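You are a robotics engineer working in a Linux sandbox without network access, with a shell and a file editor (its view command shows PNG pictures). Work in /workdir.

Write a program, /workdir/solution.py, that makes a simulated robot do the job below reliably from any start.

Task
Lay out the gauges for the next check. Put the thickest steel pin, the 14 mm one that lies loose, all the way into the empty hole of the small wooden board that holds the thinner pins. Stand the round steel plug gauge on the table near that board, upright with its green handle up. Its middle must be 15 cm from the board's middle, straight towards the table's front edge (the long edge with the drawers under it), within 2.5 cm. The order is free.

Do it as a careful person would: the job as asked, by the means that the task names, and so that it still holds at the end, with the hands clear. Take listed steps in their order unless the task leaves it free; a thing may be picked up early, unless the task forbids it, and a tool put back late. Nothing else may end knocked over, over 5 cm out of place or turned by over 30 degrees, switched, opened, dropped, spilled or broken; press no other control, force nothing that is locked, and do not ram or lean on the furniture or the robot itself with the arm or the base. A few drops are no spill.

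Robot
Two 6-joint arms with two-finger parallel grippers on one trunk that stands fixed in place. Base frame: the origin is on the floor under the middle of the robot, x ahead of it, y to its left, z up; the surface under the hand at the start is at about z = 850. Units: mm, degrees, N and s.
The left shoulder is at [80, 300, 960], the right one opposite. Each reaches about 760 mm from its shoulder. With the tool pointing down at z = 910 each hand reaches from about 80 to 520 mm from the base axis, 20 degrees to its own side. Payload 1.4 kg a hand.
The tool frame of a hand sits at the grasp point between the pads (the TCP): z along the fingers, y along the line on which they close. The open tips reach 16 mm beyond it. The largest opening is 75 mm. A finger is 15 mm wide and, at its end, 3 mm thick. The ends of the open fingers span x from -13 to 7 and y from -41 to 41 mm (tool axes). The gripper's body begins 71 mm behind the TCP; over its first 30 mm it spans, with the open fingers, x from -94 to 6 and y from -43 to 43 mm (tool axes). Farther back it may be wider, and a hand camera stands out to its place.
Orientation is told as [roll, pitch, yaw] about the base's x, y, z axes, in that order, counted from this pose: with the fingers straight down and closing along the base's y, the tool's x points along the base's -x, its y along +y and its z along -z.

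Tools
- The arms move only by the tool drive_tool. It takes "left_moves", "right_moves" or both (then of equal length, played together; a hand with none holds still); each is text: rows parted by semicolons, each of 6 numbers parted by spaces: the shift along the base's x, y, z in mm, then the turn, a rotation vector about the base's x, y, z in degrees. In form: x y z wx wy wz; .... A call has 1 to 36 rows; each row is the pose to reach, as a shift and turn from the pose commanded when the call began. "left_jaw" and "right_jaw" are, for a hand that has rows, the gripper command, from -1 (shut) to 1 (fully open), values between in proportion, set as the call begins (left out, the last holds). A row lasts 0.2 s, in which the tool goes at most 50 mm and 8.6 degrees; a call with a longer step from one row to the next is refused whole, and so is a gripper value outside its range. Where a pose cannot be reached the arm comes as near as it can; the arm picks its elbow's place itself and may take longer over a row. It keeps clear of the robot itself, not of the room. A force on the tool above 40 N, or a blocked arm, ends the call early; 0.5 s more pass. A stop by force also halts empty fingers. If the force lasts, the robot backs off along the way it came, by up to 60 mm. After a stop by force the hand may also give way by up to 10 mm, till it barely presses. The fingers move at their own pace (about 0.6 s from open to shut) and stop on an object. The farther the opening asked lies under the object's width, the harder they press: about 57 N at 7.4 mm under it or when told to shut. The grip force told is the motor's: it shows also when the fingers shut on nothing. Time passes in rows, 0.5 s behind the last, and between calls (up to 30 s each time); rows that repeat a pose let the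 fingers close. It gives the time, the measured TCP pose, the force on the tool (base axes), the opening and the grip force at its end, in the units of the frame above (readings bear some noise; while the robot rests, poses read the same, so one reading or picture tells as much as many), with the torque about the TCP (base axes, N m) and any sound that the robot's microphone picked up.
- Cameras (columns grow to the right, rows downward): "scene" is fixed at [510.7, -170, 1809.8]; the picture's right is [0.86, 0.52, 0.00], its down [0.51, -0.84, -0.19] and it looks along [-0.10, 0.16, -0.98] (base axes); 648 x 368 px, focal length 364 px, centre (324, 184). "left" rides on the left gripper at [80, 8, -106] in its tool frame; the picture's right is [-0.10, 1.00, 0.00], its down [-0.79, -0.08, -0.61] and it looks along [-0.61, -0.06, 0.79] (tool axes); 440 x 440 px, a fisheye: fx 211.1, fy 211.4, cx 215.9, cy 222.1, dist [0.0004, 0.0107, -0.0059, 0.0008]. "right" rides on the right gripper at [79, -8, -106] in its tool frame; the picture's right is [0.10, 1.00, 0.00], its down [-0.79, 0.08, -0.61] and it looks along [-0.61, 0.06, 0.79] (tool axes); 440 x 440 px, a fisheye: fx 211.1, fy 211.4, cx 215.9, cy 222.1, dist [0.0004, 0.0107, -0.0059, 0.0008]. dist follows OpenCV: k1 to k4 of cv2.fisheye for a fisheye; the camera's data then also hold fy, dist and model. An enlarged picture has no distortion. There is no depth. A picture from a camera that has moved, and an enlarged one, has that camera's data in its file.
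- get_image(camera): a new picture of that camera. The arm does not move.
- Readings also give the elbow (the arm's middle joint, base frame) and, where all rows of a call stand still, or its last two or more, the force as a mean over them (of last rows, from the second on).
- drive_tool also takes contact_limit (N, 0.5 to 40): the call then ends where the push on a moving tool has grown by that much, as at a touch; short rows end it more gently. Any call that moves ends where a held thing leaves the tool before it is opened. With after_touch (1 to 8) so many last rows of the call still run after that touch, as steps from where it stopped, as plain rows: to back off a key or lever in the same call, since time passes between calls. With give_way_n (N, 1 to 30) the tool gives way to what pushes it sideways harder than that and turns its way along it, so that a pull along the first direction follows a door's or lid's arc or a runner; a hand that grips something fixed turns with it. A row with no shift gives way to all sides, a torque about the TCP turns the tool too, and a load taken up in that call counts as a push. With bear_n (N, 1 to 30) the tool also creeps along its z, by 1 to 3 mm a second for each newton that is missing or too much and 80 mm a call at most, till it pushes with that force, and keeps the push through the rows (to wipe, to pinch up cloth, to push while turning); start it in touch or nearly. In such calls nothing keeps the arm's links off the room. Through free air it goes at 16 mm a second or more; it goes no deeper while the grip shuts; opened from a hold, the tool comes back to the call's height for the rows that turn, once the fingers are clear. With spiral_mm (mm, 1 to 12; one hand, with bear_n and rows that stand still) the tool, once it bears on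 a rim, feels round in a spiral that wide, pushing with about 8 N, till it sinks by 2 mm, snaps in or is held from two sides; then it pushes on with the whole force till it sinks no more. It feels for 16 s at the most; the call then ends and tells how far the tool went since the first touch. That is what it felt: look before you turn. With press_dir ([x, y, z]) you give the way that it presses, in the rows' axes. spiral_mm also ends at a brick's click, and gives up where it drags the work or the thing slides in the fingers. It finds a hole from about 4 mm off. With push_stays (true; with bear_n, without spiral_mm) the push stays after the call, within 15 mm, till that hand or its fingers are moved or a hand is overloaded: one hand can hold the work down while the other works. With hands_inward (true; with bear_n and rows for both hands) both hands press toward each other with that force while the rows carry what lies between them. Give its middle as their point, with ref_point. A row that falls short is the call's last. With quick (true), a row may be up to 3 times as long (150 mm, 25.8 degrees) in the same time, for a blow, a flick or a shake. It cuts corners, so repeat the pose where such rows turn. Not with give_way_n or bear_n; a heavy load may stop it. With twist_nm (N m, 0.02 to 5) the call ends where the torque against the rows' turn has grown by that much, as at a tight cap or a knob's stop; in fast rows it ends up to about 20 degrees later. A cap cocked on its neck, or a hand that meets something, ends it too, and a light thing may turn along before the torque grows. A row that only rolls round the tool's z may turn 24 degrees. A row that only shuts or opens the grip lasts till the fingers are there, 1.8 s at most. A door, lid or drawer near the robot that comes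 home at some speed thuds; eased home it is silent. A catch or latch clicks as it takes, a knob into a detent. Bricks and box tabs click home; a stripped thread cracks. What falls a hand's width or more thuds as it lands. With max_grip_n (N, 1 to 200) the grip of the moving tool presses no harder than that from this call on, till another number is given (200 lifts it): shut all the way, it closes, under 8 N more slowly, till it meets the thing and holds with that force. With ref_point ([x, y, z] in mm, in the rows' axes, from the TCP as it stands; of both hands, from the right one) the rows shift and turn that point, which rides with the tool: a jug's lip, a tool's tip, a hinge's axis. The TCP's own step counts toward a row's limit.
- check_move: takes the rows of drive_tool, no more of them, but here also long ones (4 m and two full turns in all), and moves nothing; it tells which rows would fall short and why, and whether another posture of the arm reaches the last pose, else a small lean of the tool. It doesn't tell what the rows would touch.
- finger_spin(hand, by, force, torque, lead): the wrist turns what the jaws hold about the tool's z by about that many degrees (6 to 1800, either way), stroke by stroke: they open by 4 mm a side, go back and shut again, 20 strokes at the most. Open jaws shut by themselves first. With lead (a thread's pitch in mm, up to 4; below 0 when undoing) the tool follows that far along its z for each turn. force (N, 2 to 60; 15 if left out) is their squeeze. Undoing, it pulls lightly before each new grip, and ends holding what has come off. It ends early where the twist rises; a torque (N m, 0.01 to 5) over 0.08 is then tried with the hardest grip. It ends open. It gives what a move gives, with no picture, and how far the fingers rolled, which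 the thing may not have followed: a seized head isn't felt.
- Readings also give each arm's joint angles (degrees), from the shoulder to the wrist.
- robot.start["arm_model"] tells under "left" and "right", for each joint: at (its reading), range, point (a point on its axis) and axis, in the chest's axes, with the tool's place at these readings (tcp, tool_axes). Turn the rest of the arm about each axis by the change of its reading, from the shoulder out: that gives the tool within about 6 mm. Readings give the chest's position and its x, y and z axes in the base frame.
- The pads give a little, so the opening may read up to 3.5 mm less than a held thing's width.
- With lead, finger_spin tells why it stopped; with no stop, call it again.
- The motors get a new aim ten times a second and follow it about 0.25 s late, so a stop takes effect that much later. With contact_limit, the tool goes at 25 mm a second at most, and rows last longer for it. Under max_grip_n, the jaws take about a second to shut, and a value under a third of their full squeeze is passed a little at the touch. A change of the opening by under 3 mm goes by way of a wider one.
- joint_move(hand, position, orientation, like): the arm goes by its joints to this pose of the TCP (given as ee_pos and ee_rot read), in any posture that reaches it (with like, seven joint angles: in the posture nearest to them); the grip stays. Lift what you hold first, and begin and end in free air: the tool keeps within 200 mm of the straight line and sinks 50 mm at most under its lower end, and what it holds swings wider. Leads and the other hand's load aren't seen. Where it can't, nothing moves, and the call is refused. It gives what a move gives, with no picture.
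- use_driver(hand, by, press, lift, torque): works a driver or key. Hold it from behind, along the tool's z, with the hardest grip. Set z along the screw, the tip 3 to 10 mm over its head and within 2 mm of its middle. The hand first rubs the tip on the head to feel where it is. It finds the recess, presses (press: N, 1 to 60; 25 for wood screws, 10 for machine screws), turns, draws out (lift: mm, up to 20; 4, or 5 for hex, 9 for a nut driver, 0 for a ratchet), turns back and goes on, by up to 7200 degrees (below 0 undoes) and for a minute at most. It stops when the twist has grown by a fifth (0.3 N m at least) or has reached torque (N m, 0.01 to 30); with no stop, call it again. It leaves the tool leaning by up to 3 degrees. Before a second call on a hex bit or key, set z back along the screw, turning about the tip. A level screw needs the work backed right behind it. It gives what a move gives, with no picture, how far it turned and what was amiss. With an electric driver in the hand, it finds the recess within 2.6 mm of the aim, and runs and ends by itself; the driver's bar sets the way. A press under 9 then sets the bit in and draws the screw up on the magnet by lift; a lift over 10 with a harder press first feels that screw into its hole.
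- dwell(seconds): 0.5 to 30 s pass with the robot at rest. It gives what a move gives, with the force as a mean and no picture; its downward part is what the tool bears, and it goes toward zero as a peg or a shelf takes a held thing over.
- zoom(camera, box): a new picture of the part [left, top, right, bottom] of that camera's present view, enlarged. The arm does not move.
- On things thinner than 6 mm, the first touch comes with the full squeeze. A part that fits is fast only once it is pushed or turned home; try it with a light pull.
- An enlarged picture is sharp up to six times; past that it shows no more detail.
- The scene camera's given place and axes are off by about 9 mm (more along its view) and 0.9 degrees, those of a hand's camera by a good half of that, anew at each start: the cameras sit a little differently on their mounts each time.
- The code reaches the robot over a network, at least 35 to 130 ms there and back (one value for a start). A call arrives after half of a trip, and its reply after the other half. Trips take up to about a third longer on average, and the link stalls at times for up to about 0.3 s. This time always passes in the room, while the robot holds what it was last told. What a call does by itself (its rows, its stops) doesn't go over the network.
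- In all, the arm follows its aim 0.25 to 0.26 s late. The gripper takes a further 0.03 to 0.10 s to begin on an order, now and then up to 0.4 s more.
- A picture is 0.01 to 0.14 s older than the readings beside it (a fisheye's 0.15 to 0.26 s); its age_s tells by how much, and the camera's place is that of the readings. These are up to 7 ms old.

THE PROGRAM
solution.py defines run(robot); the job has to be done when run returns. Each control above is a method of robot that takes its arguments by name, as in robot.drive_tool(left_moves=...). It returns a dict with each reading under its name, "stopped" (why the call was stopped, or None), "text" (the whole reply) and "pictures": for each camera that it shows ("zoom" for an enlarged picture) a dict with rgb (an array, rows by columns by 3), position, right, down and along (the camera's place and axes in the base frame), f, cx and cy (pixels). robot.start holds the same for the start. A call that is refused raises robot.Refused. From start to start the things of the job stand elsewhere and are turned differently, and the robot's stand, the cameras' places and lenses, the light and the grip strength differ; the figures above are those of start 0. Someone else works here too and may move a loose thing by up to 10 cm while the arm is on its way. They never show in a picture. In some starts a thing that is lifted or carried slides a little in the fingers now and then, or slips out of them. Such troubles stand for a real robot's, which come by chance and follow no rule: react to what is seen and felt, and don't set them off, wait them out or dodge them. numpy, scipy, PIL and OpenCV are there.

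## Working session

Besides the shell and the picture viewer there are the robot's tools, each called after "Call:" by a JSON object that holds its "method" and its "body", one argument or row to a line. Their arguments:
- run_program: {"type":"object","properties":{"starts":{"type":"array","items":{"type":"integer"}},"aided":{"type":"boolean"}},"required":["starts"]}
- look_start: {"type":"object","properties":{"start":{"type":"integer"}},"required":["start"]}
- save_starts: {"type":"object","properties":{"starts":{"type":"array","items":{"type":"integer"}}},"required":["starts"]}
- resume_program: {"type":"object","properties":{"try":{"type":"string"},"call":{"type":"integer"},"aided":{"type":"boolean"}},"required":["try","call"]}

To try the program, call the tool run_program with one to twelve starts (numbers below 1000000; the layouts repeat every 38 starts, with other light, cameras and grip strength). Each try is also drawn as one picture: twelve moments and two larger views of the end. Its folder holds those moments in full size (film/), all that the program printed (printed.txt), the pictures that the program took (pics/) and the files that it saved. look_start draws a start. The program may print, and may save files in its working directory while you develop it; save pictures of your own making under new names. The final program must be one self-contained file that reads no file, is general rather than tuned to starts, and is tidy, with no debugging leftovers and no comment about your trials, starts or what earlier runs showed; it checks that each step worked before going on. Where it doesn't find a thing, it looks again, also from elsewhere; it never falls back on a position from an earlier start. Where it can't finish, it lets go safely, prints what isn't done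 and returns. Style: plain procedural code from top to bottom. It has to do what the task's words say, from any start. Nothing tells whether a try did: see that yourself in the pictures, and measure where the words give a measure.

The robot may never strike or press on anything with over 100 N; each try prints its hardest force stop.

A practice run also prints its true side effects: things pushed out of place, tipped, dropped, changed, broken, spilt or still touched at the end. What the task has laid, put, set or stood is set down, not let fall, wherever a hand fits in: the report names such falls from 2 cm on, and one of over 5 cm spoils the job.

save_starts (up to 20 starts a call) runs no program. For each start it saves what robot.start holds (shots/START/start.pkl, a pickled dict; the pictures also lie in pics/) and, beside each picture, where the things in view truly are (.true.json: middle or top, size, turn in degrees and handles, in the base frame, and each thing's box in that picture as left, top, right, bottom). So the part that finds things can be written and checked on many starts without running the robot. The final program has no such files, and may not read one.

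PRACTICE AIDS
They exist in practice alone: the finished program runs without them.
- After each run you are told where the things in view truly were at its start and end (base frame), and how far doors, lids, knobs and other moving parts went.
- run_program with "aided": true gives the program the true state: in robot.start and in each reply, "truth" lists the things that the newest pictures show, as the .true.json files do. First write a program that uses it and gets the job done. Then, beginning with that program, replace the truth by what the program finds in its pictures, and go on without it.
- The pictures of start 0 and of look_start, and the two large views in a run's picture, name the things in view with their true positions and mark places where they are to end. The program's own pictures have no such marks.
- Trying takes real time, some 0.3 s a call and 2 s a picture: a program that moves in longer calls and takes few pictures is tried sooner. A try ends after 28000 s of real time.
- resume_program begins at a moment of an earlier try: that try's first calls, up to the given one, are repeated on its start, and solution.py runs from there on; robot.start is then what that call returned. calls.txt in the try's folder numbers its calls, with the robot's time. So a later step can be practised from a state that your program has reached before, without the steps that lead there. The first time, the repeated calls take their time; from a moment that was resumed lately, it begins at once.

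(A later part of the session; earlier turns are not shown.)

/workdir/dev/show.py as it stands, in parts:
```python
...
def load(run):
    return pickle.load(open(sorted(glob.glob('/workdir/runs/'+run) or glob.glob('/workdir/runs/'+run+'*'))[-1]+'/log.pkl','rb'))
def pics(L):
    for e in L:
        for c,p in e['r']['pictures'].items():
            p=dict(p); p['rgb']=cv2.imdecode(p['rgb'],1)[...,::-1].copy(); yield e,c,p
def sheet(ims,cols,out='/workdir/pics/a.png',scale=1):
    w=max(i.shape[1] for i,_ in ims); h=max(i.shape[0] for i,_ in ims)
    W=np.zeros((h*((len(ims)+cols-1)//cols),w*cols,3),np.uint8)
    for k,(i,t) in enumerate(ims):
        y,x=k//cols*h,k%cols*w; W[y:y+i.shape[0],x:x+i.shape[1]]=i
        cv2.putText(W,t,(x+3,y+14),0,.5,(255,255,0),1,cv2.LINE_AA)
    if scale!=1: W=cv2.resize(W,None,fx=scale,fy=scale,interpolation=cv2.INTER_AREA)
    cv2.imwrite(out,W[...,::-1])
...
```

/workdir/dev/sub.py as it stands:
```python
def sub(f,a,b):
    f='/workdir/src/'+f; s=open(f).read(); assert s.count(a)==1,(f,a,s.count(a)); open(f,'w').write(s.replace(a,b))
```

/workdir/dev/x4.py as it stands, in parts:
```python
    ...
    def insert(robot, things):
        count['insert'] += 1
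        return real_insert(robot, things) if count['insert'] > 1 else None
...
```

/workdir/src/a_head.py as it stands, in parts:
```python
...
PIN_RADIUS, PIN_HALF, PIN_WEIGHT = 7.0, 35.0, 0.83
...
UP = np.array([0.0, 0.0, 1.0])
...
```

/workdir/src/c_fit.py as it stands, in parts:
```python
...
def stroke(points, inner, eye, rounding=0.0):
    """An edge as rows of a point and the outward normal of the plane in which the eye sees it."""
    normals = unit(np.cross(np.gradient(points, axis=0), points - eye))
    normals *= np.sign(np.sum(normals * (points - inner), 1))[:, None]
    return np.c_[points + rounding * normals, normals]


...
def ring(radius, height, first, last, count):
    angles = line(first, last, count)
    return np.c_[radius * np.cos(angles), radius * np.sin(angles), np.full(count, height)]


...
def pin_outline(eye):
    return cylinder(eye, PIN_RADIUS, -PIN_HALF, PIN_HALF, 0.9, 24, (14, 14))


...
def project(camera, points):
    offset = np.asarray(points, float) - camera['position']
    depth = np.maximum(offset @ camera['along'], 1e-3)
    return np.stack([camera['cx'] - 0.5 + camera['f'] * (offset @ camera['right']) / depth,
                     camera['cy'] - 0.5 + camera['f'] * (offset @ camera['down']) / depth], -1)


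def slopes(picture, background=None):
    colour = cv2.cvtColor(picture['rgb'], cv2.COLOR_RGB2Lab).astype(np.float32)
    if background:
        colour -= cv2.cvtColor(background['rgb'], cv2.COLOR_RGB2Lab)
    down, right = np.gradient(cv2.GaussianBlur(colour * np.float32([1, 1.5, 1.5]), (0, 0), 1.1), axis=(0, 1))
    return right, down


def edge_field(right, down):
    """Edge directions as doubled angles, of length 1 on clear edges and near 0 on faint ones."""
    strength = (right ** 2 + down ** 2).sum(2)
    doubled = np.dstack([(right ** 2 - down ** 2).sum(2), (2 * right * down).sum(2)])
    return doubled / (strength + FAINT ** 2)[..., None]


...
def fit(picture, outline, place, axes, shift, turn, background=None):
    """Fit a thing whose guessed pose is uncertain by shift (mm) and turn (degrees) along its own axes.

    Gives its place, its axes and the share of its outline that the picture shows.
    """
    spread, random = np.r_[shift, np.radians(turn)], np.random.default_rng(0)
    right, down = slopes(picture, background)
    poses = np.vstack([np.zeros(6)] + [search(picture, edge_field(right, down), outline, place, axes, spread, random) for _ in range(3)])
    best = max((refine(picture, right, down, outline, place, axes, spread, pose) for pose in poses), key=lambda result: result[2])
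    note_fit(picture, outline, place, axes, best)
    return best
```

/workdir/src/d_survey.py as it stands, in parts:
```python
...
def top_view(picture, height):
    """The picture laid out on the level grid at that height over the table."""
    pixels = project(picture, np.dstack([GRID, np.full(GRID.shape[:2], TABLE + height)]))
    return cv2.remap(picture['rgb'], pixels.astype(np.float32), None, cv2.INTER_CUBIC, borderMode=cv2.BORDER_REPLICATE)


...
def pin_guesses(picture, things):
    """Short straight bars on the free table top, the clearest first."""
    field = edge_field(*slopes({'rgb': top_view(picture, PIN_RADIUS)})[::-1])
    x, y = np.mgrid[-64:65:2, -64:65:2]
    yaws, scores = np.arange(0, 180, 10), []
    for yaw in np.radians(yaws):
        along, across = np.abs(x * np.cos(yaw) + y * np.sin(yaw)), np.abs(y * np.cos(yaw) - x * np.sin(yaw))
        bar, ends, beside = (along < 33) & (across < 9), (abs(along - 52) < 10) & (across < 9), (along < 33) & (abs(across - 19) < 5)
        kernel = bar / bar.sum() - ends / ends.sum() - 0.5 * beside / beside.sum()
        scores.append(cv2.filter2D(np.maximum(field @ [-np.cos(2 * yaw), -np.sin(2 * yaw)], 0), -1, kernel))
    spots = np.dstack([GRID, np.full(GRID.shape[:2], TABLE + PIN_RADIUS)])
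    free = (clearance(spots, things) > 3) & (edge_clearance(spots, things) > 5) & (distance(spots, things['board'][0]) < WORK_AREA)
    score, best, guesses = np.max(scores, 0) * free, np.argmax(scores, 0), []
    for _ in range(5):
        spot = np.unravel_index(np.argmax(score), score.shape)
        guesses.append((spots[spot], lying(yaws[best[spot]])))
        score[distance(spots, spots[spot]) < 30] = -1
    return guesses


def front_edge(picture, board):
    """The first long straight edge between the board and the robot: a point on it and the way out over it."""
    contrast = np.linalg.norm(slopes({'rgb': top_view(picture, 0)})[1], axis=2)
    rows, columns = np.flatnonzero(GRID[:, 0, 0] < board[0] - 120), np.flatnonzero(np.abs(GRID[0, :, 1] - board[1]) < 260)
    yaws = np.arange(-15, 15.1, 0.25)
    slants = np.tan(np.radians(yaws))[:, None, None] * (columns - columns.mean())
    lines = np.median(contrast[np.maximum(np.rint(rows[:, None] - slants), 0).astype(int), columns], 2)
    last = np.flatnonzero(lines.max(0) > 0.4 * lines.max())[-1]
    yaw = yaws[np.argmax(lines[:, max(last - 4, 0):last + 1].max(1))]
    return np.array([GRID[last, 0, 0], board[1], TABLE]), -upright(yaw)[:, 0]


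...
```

View /workdir/pics/a.png

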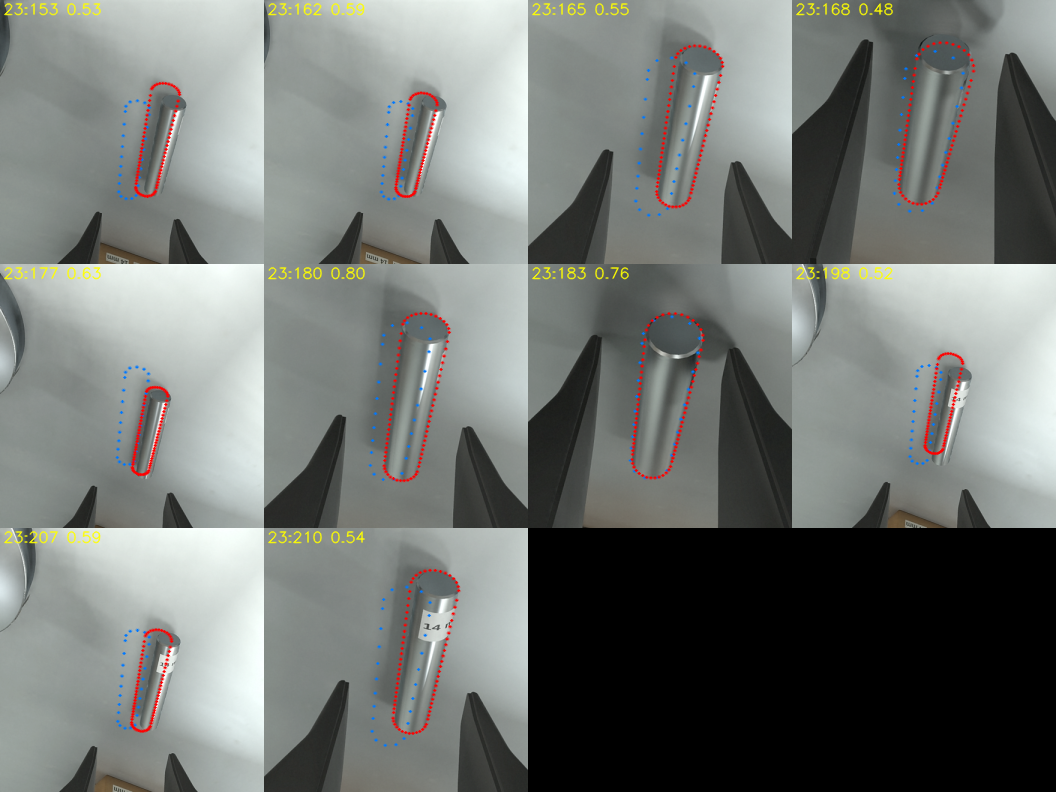

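```bash
cd /workdir; cat > dev/t11.py <<'EOF'
# compare outline variants on logged pin fits
import sys,time; sys.path.insert(0,'/workdir/dev'); from show import *
exec(''.join(open(f).read() for f in sorted(glob.glob('/workdir/src/[a-f]_*.py'))))
note_fit=lambda *a:None; dbg=note_fit
np.set_printoptions(precision=1,suppress=True,linewidth=200)
def pin2(eye, n=12):
    out=[pin_outline(eye)]
    facing, half = np.arctan2(eye[1], eye[0]), np.arccos(min(PIN_RADIUS / np.hypot(eye[0], eye[1]), 1))
    if abs(eye[2]) > PIN_HALF + 0.2*np.hypot(eye[0], eye[1]):
        h=np.sign(eye[2])*(PIN_HALF-0.5)
        out.append(stroke(ring(PIN_RADIUS-0.5,h,facing-half,facing+half,n),h*UP,eye))
    return np.vstack(out)
ims=[]
for d in sorted(sum((glob.glob('/workdir/runs/'+r) for r in sys.argv[1].split(',')),[])):
    run=d.split('/')[-1]; L=load(run); F=pickle.load(open(d+'/fits.pkl','rb')); P={e['n']:(e,p) for e,c,p in pics(L) if c=='zoom'}
    for f in F:
        if f['name']!='pin_outline': continue
        e,p=P[f['n']]; n=f['n']; seen=f['seen']; caller=f['caller']; cam=e['kw']['camera']
        if not eval(sys.argv[2]): continue
        pic={**p,**f['view']}
        b=fit(pic,pin2,*f['guess'],f['shift'],f['turn'])
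        ch=np.linalg.norm(b[0]-f['best'][0])
        print(run,n,cam,caller,'%.2f -> %.2f'%(seen,b[2]),(b[0]-f['best'][0])@f['guess'][1]) if ch>1.5 or abs(b[2]-seen)>0.08 else None
        if ch>1.5:
            s=0.6; im=cv2.resize((255*(p['rgb']/255.)**.75).astype('u1'),None,fx=s,fy=s,interpolation=cv2.INTER_AREA)
            for u,v in np.clip(project(pic,pin2((pic['position']-b[0])@b[1])[:,:3]@b[1].T+b[0]),-99,2000): cv2.circle(im,(int(((u+.5)*s-.5)*16),int(((v+.5)*s-.5)*16)),14,(255,0,0),-1,cv2.LINE_AA,4)
            ims.append((im,'%s:%d %.2f'%(run[9:],n,b[2])))
if ims: sheet(ims[:20],4)
EOF
python3 dev/t11.py "021_start23" "caller=='pick_pin'"
```

```text
021_start23 137 right pick_pin 0.92 -> 0.82 [-0.1  0.3 -0.2]
021_start23 153 right pick_pin 0.53 -> 0.49 [  1.4 -16.7   8.3]
021_start23 162 right pick_pin 0.59 -> 0.46 [  1.  -12.8  -4.2]
021_start23 177 right pick_pin 0.63 -> 0.59 [-0.3  1.9 -0.6]
021_start23 207 right pick_pin 0.59 -> 0.48 [  1.4 -17.    4.1]
021_start23 210 right pick_pin 0.54 -> 0.37 [-4.7  3.1 -6.9]
```

View /workdir/pics/a.png

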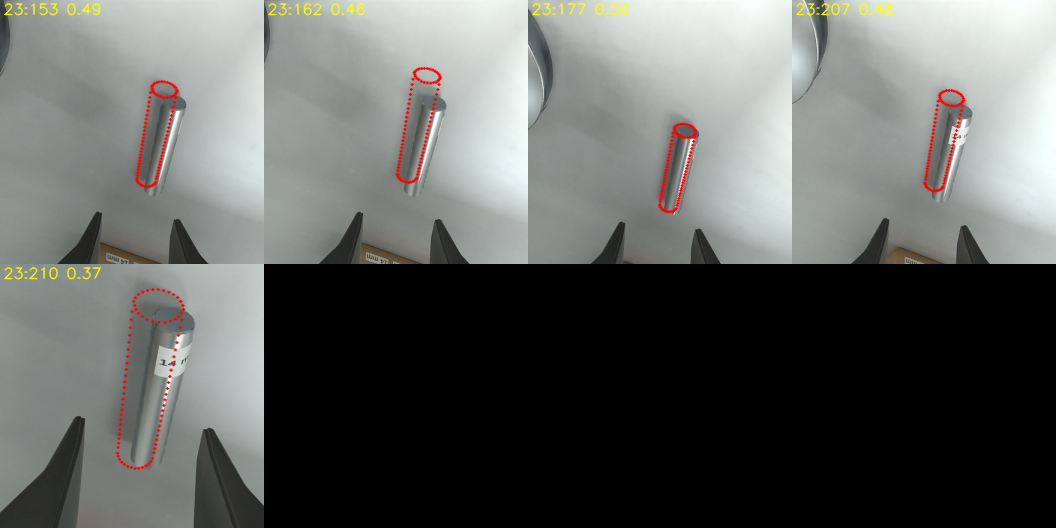

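```bash
cd /workdir; cat > dev/t12.py <<'EOF'
import sys,time; sys.path.insert(0,'/workdir/dev'); from show import *
exec(''.join(open(f).read() for f in sorted(glob.glob('/workdir/src/[a-f]_*.py'))))
run=sys.argv[1]; L=load(run); P={e['n']:(e,p) for e,c,p in pics(L) if c=='zoom'}
ims=[]
for n,box in ((153,(200,120,350,340)),(210,(170,70,360,390))):
    p=P[n][1]; x0,y0,x1,y1=box
    r,d=slopes(p); g=np.sqrt((r**2+d**2).sum(2)); f=np.linalg.norm(edge_field(r,d),axis=2)
    for im in (p['rgb'], np.dstack([np.clip(g*25,0,255)]*3), np.dstack([f*255]*3)):
        c=im[y0:y1,x0:x1].astype('u1'); ims.append((cv2.resize(c,(330,500),interpolation=cv2.INTER_CUBIC),str(n)))
sheet(ims,3)
print(P[153][1]['rgb'][230,220:320,1]); print(P[210][1]['rgb'][270,180:330,1])
EOF
python3 dev/t12.py 021_start23
```

```text
[118 118 117 117 119 118 117 115 115 114 112 113 111 108 106 103 102  99
  95  90  87  85  82  81  82  79  77  75  73  74  74  71  72  71  71  74
  71  48  48  47  49  54  56  61  66  69  73  77  84  89  96 104 113 124
 138 141 127 110  98  94 110 150 225 255 255 222 196 177 157 143 133 122
 114 106  91 106 148 142 141 142 143 145 147 147 148 149 150 149 150 151
 151 151 153 155 155 155 155 156 158 159]
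[ 92  91  90  90  89  88  86  86  84  82  81  81  80  77  76  77  76  74
  73  72  73  73  73  72  73  71  72  72  71  71  72  72  71  71  71  70
  71  71  72  72  72  72  74  72  75  71  66  65  65  63  64  67  72  82
  93  98 101 104 108 108 112 116 120 122 126 126 129 130 132 130 129 126
 123 119 111 107 100  94  90  87  88  91  93 101 102 105 113 119 123 126
 127 126 125 122 119 116 113 112 106  99  90  84  81  87 102 101 102 101
 103 104 104 107 106 106 108 107 108 108 110 110 110 109 110 112 112 112
 113 114 115 116 117 116 115 117 118 119 119 119 120 119 118 122 122 121
 122 122 121 122 124 124]
```

View /workdir/pics/a.png

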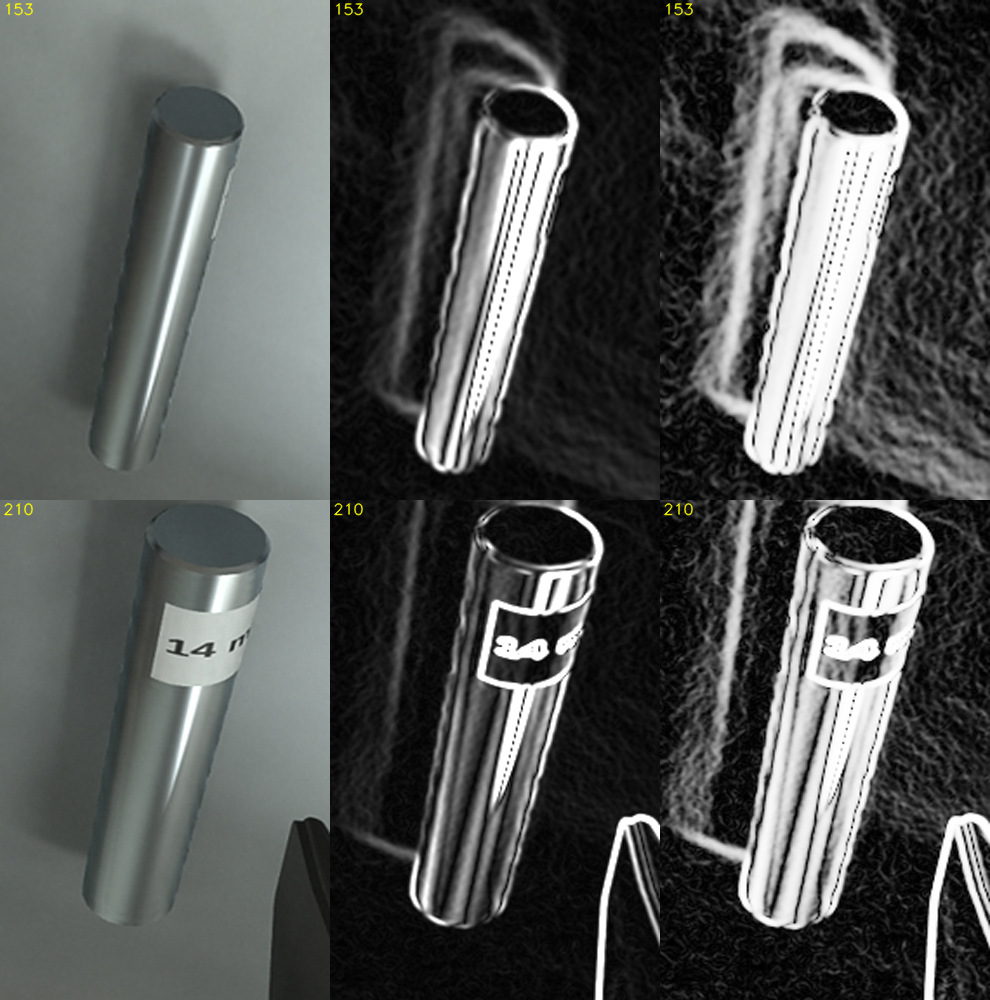

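```bash
cd /workdir; cat > dev/t13.py <<'EOF'
# compare edge measures on logged fits
import sys,time; sys.path.insert(0,'/workdir/dev'); from show import *
exec(''.join(open(f).read() for f in sorted(glob.glob('/workdir/src/[a-f]_*.py'))))
note_fit=lambda *a:None; dbg=note_fit
np.set_printoptions(precision=1,suppress=True,linewidth=200)
old_slopes=slopes; K=int(sys.argv[3]); W=float(sys.argv[4])
def slopes(picture, background=None):
    right,down=old_slopes(picture,background)
    strength=np.sqrt((right**2+down**2).sum(2))
    soft=cv2.morphologyEx(strength,cv2.MORPH_OPEN,cv2.getStructuringElement(cv2.MORPH_ELLIPSE,(K,K)))
    keep=(1-W*soft/(strength+1e-3))[...,None]
    return right*keep,down*keep
ims=[]; R=[]
for d in sorted(sum((glob.glob('/workdir/runs/'+r) for r in sys.argv[1].split(',')),[])):
    run=d.split('/')[-1]; L=load(run); F=pickle.load(open(d+'/fits.pkl','rb')); P={e['n']:(e,p) for e,c,p in pics(L) if c=='zoom'}
    bgs=[n for n,(e,p) in P.items() if 'hand_over' in e['stack'] and not any(f['n']==n for f in F)]
    for f in F:
        if f['name']=='<lambda>': continue
        e,p=P[f['n']]; n=f['n']; seen=f['seen']; caller=f['caller']; cam=e['kw']['camera']; name=f['name']
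        if not eval(sys.argv[2]): continue
        pic={**p,**f['view']}; bg=P[max(b for b in bgs if b<n)][1] if f['bg'] else None; o=globals()[name]
        b=fit(pic,o,*f['guess'],f['shift'],f['turn'],bg)
        ch=np.linalg.norm(b[0]-f['best'][0]); R.append((caller+name,seen,b[2]))
        if (ch>1.5 or abs(b[2]-seen)>0.1) and max(seen,b[2])>0.4: print(run,n,cam,caller,name,'%.2f -> %.2f'%(seen,b[2]),(b[0]-f['best'][0])@f['guess'][1])
        if ch>1.5 and max(seen,b[2])>0.4:
            s=260/p['rgb'].shape[1]; im=cv2.resize((255*(p['rgb']/255.)**.75).astype('u1'),None,fx=s,fy=s,interpolation=cv2.INTER_AREA)
            for u,v in np.clip(project(pic,o((pic['position']-b[0])@b[1])[:,:3]@b[1].T+b[0]),-99,2000): cv2.circle(im,(int(((u+.5)*s-.5)*16),int(((v+.5)*s-.5)*16)),14,(255,0,0),-1,cv2.LINE_AA,4)
            ims.append((im,'%s:%d %.2f'%(run[9:],n,b[2])))
for k in sorted(set(r[0] for r in R)):
    a=np.array([r[1:] for r in R if r[0]==k and r[1]>0.45])
    if len(a): print(k,len(a),'mean %.2f -> %.2f, min %.2f -> %.2f'%(*a.mean(0),*a.min(0)))
if ims: sheet(ims[:20],4)
EOF
python3 dev/t13.py "021_start23" "caller=='pick_pin'" 9 1.0
```

```text
021_start23 153 right pick_pin pin_outline 0.53 -> 0.72 [  7.9 -14.7  12.1]
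021_start23 162 right pick_pin pin_outline 0.59 -> 0.88 [  7.6 -13.1  10.1]
021_start23 177 right pick_pin pin_outline 0.63 -> 0.84 [3.1 1.2 1.9]
021_start23 183 right pick_pin pin_outline 0.76 -> 0.66 [-0. -0.  0.]
021_start23 198 right pick_pin pin_outline 0.52 -> 0.87 [6.4 3.4 6.2]
021_start23 207 right pick_pin pin_outline 0.59 -> 0.86 [  7.8 -13.6  10.6]
pick_pinpin_outline 19 mean 0.76 -> 0.80, min 0.48 -> 0.42
```

View /workdir/pics/a.png

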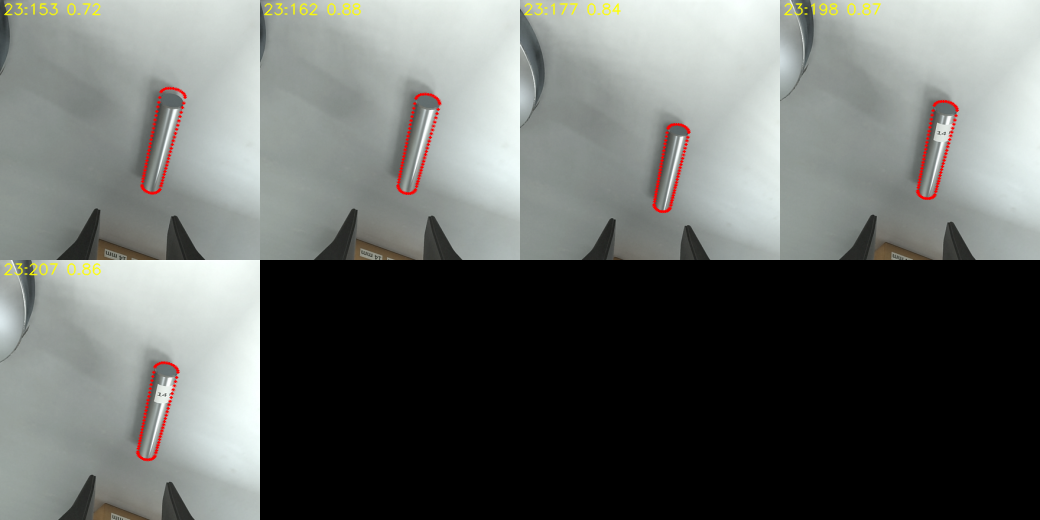

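```bash
cd /workdir; export OMP_NUM_THREADS=1 OPENBLAS_NUM_THREADS=1; (time python3 dev/t13.py "016*,018*,020*,021_start19,021_start20" "n<135" 9 1.0) > /tmp/k9.txt 2>&1 &
cd /workdir; export OMP_NUM_THREADS=1 OPENBLAS_NUM_THREADS=1; sleep 20; sed 's/^if ims: sheet.*//' dev/t13.py > dev/t14.py; python3 dev/t14.py "016*,018*,020*,021_start19,021_start20" "n<135" 7 0.8 > /tmp/k7.txt 2>&1; wait; cat /tmp/k9.txt; echo; tail -12 /tmp/k7.txt
```

```text
016_start0 10 scene confirm pin_outline 0.60 -> 0.96 [ 2.9  0.5 -0.2]
016_start0 13 scene confirm pin_outline 0.45 -> 0.49 [-2.1  0.   0.3]
016_start0 21 scene confirm pin_outline 0.56 -> 0.99 [ 2.8  0.6 -0.1]
016_start0 22 scene confirm pin_outline 0.51 -> 0.39 [-0.   0.3  0.4]
016_start0 23 scene confirm pin_outline 0.46 -> 0.47 [-2.1  0.2 -0.2]
016_start0 26 scene confirm pin_outline 0.44 -> 0.23 [-6.6  1.7  2.2]
016_start0 62 scene confirm pin_outline 0.63 -> 0.95 [ 3.1 -0.1 -0.1]
016_start0 67 scene confirm pin_outline 0.37 -> 0.44 [-16.3   0.9 -11.6]
016_start0 73 scene confirm pin_outline 0.56 -> 0.97 [ 2.9  0.3 -0.1]
016_start0 75 scene confirm pin_outline 0.47 -> 0.37 [-0.5  0.1  3.2]
016_start0 76 scene confirm pin_outline 0.46 -> 0.47 [-2.1 -0.1 -0.3]
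016_start0 84 left confirm board_outline 0.58 -> 0.55 [-1.9  2.9  1.5]
016_start0 86 left confirm board_outline 0.45 -> 0.55 [-5.3 -0.5 13.2]
016_start0 96 right confirm pin_outline 0.54 -> 0.83 [-3.3 16.6 -3.5]
016_start0 98 right confirm pin_outline 0.74 -> 0.65 [ 0.6 -0.3  1.4]
016_start0 102 left pick_pin pin_outline 0.48 -> 0.45 [ 1.2  5.4 -6.4]
016_start0 108 scene confirm pin_outline 0.63 -> 0.96 [ 3.   0.1 -0.1]
016_start0 119 scene confirm pin_outline 0.56 -> 0.98 [ 2.8  0.6 -0.1]
016_start0 121 scene confirm pin_outline 0.45 -> 0.46 [-15.9  -1.3   3. ]
016_start0 122 scene confirm pin_outline 0.43 -> 0.44 [-16.3   0.9 -11.5]
016_start0 123 scene confirm pin_outline 0.46 -> 0.40 [-0.5  0.4  3.6]
016_start0 130 left confirm board_outline 0.61 -> 0.63 [-0.6  6.2  0.7]
016_start11 13 right move_plug plug_outline 0.43 -> 0.27 [ 91.1  18.1 -61.2]
016_start14 50 right hand_over pin_top_outline 0.77 -> 0.79 [-0.8  0.  -3.2]
016_start3 47 scene confirm pin_outline 0.78 -> 0.96 [ 2.9 -1.2  0.3]
016_start3 51 left pick_pin pin_outline 0.68 -> 0.71 [ 0.2 -2.   1.4]
018_start10 32 scene confirm pin_outline 0.75 -> 0.70 [ 2.1  1.9 -0.2]
018_start10 63 right hand_over pin_top_outline 0.85 -> 0.80 [0.4 0.1 1.9]
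018_start12 82 right see_board board_outline 0.66 -> 0.67 [ 7.5  0.8 -4.9]
018_start15 28 scene confirm pin_outline 0.97 -> 0.85 [-0.   0.1 -0.1]
018_start15 97 right see_board board_outline 0.68 -> 0.80 [ 8.1  1.6 -5.8]
018_start16 8 scene confirm board_outline 0.82 -> 0.82 [ 0.6 -0.3 -1.5]
018_start16 13 right move_plug plug_outline 0.85 -> 0.76 [ 2.4  1.5 -2.7]
018_start16 68 right hand_over pin_top_outline 0.79 -> 0.71 [0.  0.  2.7]
018_start16 92 right see_pin pin_outline 0.78 -> 0.68 [-0. -0.  0.]
018_start16 101 right see_board board_outline 0.82 -> 0.72 [-0.4 -0.   0.2]
018_start16 112 right see_pin pin_top_outline 0.45 -> 0.60 [ 0.9  0.2 -7.8]
018_start7 47 right hand_over pin_top_outline 0.77 -> 0.77 [-1.3 -0.  -6.3]
018_start7 69 right see_pin pin_outline 0.63 -> 0.61 [1.6 0.3 0.4]
018_start8 80 right hand_over pin_top_outline 0.87 -> 0.79 [-1.1 -0.  -8.8]
020_start17 37 scene confirm board_outline 0.86 -> 0.85 [ 0.6 -0.6 -2.3]
020_start18 79 right confirm pin_outline 0.57 -> 0.82 [ 7.6  2.1 12.6]
020_start22 95 right confirm pin_outline 0.75 -> 0.88 [0.  1.6 0.1]
020_start22 114 right hand_over pin_top_outline 0.70 -> 0.77 [ 0.4 -0.3 20.3]
020_start22 120 right hand_over pin_top_outline 0.64 -> 0.63 [-2.2  0.1  7.1]
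021_start19 13 right move_plug plug_outline 0.80 -> 0.78 [ 2.5  0.4 -1.6]
021_start19 65 right hand_over pin_top_outline 0.60 -> 0.80 [ 8.   6.7 -3. ]
021_start19 112 left pick_pin pin_outline 0.80 -> 0.77 [-0.8 -2.7  1.5]
021_start19 118 left pick_pin pin_outline 0.72 -> 0.67 [0.1 0.5 3.2]
021_start19 127 right hand_over pin_top_outline 0.51 -> 0.52 [11.6 -4.1  5.9]
021_start20 48 right hand_over pin_top_outline 0.81 -> 0.74 [0.3 0.1 3.4]
021_start20 51 right hand_over pin_top_outline 0.72 -> 0.66 [0.2 0.  4.6]
021_start20 54 right hand_over pin_top_outline 0.75 -> 0.75 [-1.3 -0.1  5.8]
021_start20 95 left pick_pin pin_outline 0.83 -> 0.73 [-0.6 -5.5  1.1]
confirmboard_outline 87 mean 0.90 -> 0.89, min 0.45 -> 0.55
confirmpin_outline 73 mean 0.80 -> 0.83, min 0.46 -> 0.37
confirmplug_outline 68 mean 0.82 -> 0.81, min 0.63 -> 0.63
hand_overpin_top_outline 61 mean 0.80 -> 0.79, min 0.49 -> 0.47
move_plugplug_outline 67 mean 0.80 -> 0.77, min 0.67 -> 0.65
pick_pinpin_outline 66 mean 0.89 -> 0.87, min 0.48 -> 0.45
see_boardboard_outline 35 mean 0.85 -> 0.81, min 0.66 -> 0.61
see_pinpin_outline 23 mean 0.79 -> 0.75, min 0.63 -> 0.61
see_pinpin_top_outline 24 mean 0.78 -> 0.76, min 0.45 -> 0.52

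real	5m6.233s
user	4m57.920s
sys	0m4.407s

021_start20 48 right hand_over pin_top_outline 0.81 -> 0.77 [-0.3  0.1  4.4]
021_start20 51 right hand_over pin_top_outline 0.72 -> 0.69 [0.2 0.  4.6]
021_start20 119 scene confirm pin_outline 0.58 -> 0.48 [ 0.1  0.1 -0. ]
confirmboard_outline 87 mean 0.90 -> 0.89, min 0.45 -> 0.53
confirmpin_outline 73 mean 0.80 -> 0.82, min 0.46 -> 0.36
confirmplug_outline 68 mean 0.82 -> 0.81, min 0.63 -> 0.63
hand_overpin_top_outline 61 mean 0.80 -> 0.79, min 0.49 -> 0.45
move_plugplug_outline 67 mean 0.80 -> 0.77, min 0.67 -> 0.66
pick_pinpin_outline 66 mean 0.89 -> 0.87, min 0.48 -> 0.44
see_boardboard_outline 35 mean 0.85 -> 0.81, min 0.66 -> 0.61
see_pinpin_outline 23 mean 0.79 -> 0.75, min 0.63 -> 0.64
see_pinpin_top_outline 24 mean 0.78 -> 0.76, min 0.45 -> 0.52
```

```bash
cd /workdir; python3 - <<'EOF'
import re
s=open('dev/t13.py').read()
s=s.replace("            ims.append((im,'%s:%d %.2f'%(run[9:],n,b[2])))","            for u,v in np.clip(f['px'][1][::2],-99,2000): cv2.circle(im,(int(((u+.5)*s-.5)*16),int(((v+.5)*s-.5)*16)),12,(0,255,255),-1,cv2.LINE_AA,4)\n            ims.append((im,'%s:%d %.2f>%.2f'%(run[9:],n,seen,b[2])))").replace("s=260/","s=330/")
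open('dev/t13.py','w').write(s)
EOF
python3 dev/t13.py "016_start14,018_start16,018_start7,018_start8,020_start22,021_start19,021_start20" "caller=='hand_over' and n<135" 9 1.0
```

```text
016_start14 50 right hand_over pin_top_outline 0.77 -> 0.79 [-0.8  0.  -3.2]
018_start16 68 right hand_over pin_top_outline 0.79 -> 0.71 [0.  0.  2.7]
018_start7 47 right hand_over pin_top_outline 0.77 -> 0.77 [-1.3 -0.  -6.3]
018_start8 80 right hand_over pin_top_outline 0.87 -> 0.79 [-1.1 -0.  -8.8]
020_start22 114 right hand_over pin_top_outline 0.70 -> 0.77 [ 0.4 -0.3 20.3]
020_start22 120 right hand_over pin_top_outline 0.64 -> 0.63 [-2.2  0.1  7.1]
021_start19 65 right hand_over pin_top_outline 0.60 -> 0.80 [ 8.   6.7 -3. ]
021_start19 127 right hand_over pin_top_outline 0.51 -> 0.52 [11.6 -4.1  5.9]
021_start20 48 right hand_over pin_top_outline 0.81 -> 0.74 [0.3 0.1 3.4]
021_start20 51 right hand_over pin_top_outline 0.72 -> 0.66 [0.2 0.  4.6]
021_start20 54 right hand_over pin_top_outline 0.75 -> 0.75 [-1.3 -0.1  5.8]
hand_overpin_top_outline 33 mean 0.74 -> 0.73, min 0.49 -> 0.47
```

View /workdir/pics/a.png

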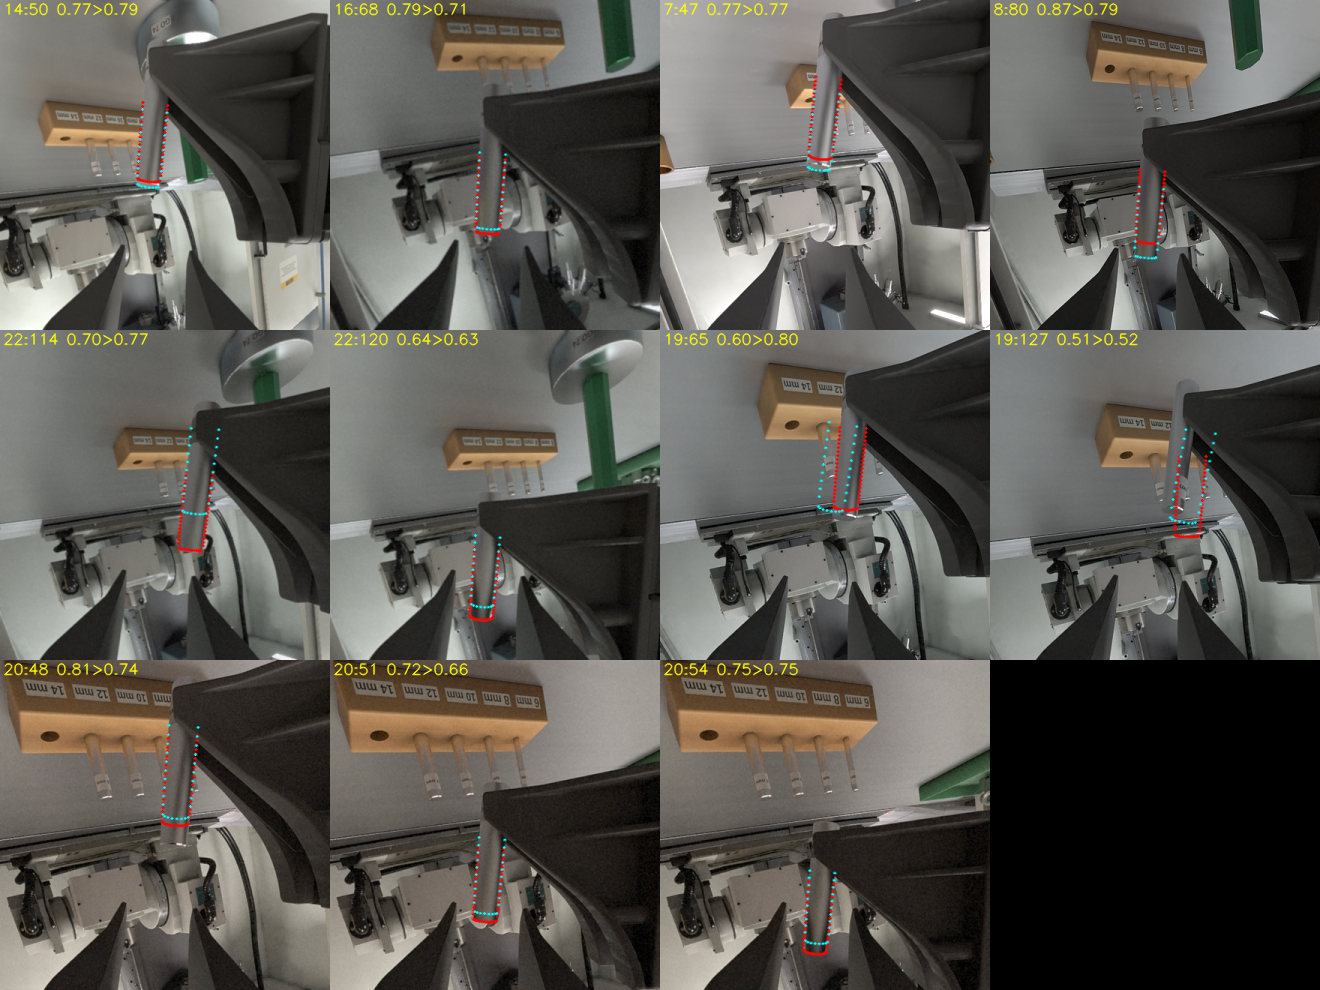

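```bash
cd /workdir; cp -r src src_v2; python3 - <<'EOF'
import sys; sys.path.insert(0,'dev')
from sub import sub
sub('c_fit.py','''def slopes(picture, background=None):
    colour = cv2.cvtColor(picture['rgb'], cv2.COLOR_RGB2Lab).astype(np.float32)
    if background:
        colour -= cv2.cvtColor(background['rgb'], cv2.COLOR_RGB2Lab)
    down, right = np.gradient(cv2.GaussianBlur(colour * np.float32([1, 1.5, 1.5]), (0, 0), 1.1), axis=(0, 1))
    return right, down
''','''def slopes(rgb):
    """The change of colour to the right and downward."""
    colour = cv2.cvtColor(rgb, cv2.COLOR_RGB2Lab) * np.float32([1, 1.5, 1.5])
    return np.array(np.gradient(cv2.GaussianBlur(colour, (0, 0), 1.1), axis=(1, 0)))


def sharp_slopes(picture, background):
    """The slopes without the soft edges of shadows, and without the edges that the background picture has too."""
    found = slopes(picture['rgb'])
    strength = np.linalg.norm(found, axis=(0, 3)) + 1e-3
    kept = cv2.morphologyEx(strength, cv2.MORPH_TOPHAT, cv2.getStructuringElement(cv2.MORPH_ELLIPSE, (9, 9)))
    if background:
        kept = np.minimum(kept, np.linalg.norm(found - slopes(background['rgb']), axis=(0, 3)))
    return found * (kept / strength)[..., None]
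''')
sub('c_fit.py',"right, down = slopes(picture, background)","right, down = sharp_slopes(picture, background)")
sub('d_survey.py',"edge_field(*slopes({'rgb': top_view(picture, PIN_RADIUS)})[::-1])","edge_field(*slopes(top_view(picture, PIN_RADIUS))[::-1])")
sub('d_survey.py',"slopes({'rgb': top_view(picture, 0)})[1]","slopes(top_view(picture, 0))[1]")
s=open('dev/t13.py').read()
a=s.index('old_slopes='); b=s.index('ims=[]; R=[]')
open('dev/t13.py','w').write(s[:a]+s[b:])
EOF
python3 dev/t13.py "016*,018*,020*,021*" "caller=='hand_over' and n<135"
```

```text
016_start11 74 right hand_over pin_top_outline 0.84 -> 0.86 [ 0.7  0.3 -3.1]
016_start14 50 right hand_over pin_top_outline 0.77 -> 0.84 [ 0.2 -0.1  4.7]
016_start14 53 right hand_over pin_top_outline 0.77 -> 0.82 [ 0.5  0.1 -3. ]
018_start10 63 right hand_over pin_top_outline 0.85 -> 0.76 [0.5 0.  2.3]
018_start10 66 right hand_over pin_top_outline 0.93 -> 0.79 [ 0.3 -0.1  0.1]
018_start13 47 right hand_over pin_top_outline 0.77 -> 0.70 [-0.4  0.1 -2.7]
018_start15 68 right hand_over pin_top_outline 0.74 -> 0.64 [-0.4 -0.  -0. ]
018_start16 68 right hand_over pin_top_outline 0.79 -> 0.72 [-0.3  0.1  2.2]
018_start7 47 right hand_over pin_top_outline 0.77 -> 0.56 [-26.5   9.7   2.7]
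018_start8 77 right hand_over pin_top_outline 0.82 -> 0.80 [-0.5  0.1  3.9]
020_start22 114 right hand_over pin_top_outline 0.70 -> 0.66 [-0.1 -0.4 21.1]
020_start22 117 right hand_over pin_top_outline 0.59 -> 0.64 [-2.  11.1  1.1]
020_start22 123 right hand_over pin_top_outline 0.73 -> 0.58 [ 2.9  0.4 -7. ]
021_start19 65 right hand_over pin_top_outline 0.60 -> 0.75 [7.1 6.5 0.8]
021_start19 127 right hand_over pin_top_outline 0.51 -> 0.45 [ 5.2 -2.   1.7]
021_start19 130 right hand_over pin_top_outline 0.49 -> 0.42 [ 3.1 12.2  4. ]
021_start20 48 right hand_over pin_top_outline 0.81 -> 0.74 [-0.2  0.2 13.5]
021_start20 51 right hand_over pin_top_outline 0.72 -> 0.65 [-0.4 -0.   4.4]
021_start20 54 right hand_over pin_top_outline 0.75 -> 0.69 [-1.4 -0.1  6.2]
hand_overpin_top_outline 65 mean 0.80 -> 0.79, min 0.49 -> 0.42
```

View /workdir/pics/a.png

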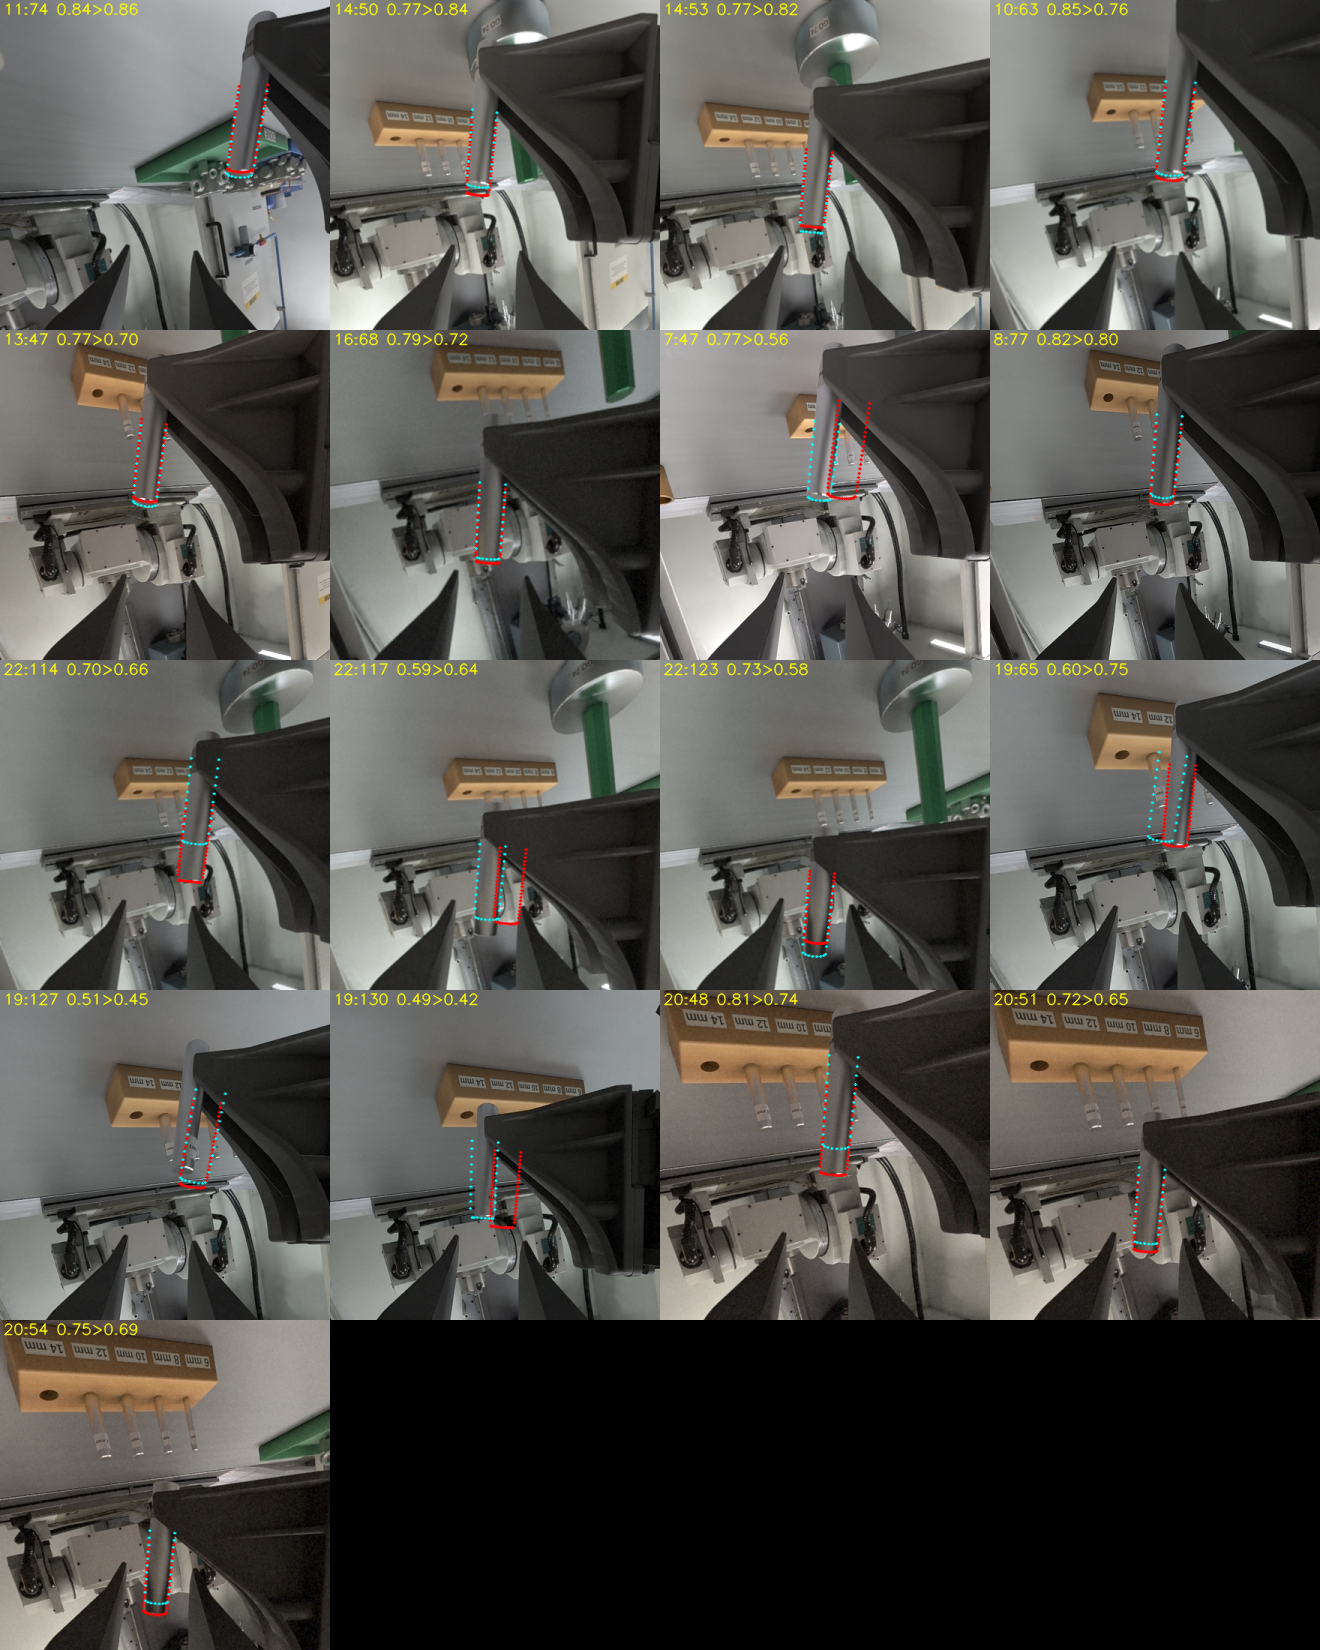

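```bash
cd /workdir; cat > dev/t15.py <<'EOF'
import sys,time; sys.path.insert(0,'/workdir/dev'); from show import *
exec(''.join(open(f).read() for f in sorted(glob.glob('/workdir/src/[a-f]_*.py'))))
ims=[]
for run,n in (('018_start7',47),('020_start22',117),('021_start19',127),('021_start19',130)):
    L=load(run); F=pickle.load(open('/workdir/runs/'+run+'/fits.pkl','rb')); P={e['n']:(e,p) for e,c,p in pics(L) if c=='zoom'}
    bgs=[k for k,(e,p) in P.items() if 'hand_over' in e['stack'] and not any(f['n']==k for f in F)]
    p=P[n][1]; bg=P[max(b for b in bgs if b<n)][1]
    d=np.linalg.norm(p['rgb'].astype('f')-bg['rgb'],axis=2)
    k=np.linalg.norm(sharp_slopes(p,bg),axis=(0,3))
    for im in (bg['rgb'],p['rgb'],np.dstack([np.clip(d*5,0,255)]*3),np.dstack([np.clip(k*40,0,255)]*3)):
        ims.append((cv2.resize(im.astype('u1')[20:420,100:360],None,fx=.95,fy=.95,interpolation=cv2.INTER_AREA),'%s %d'%(run[9:],n)))
sheet(ims,8)
EOF
python3 dev/t15.py
```

```text
(no output)
```

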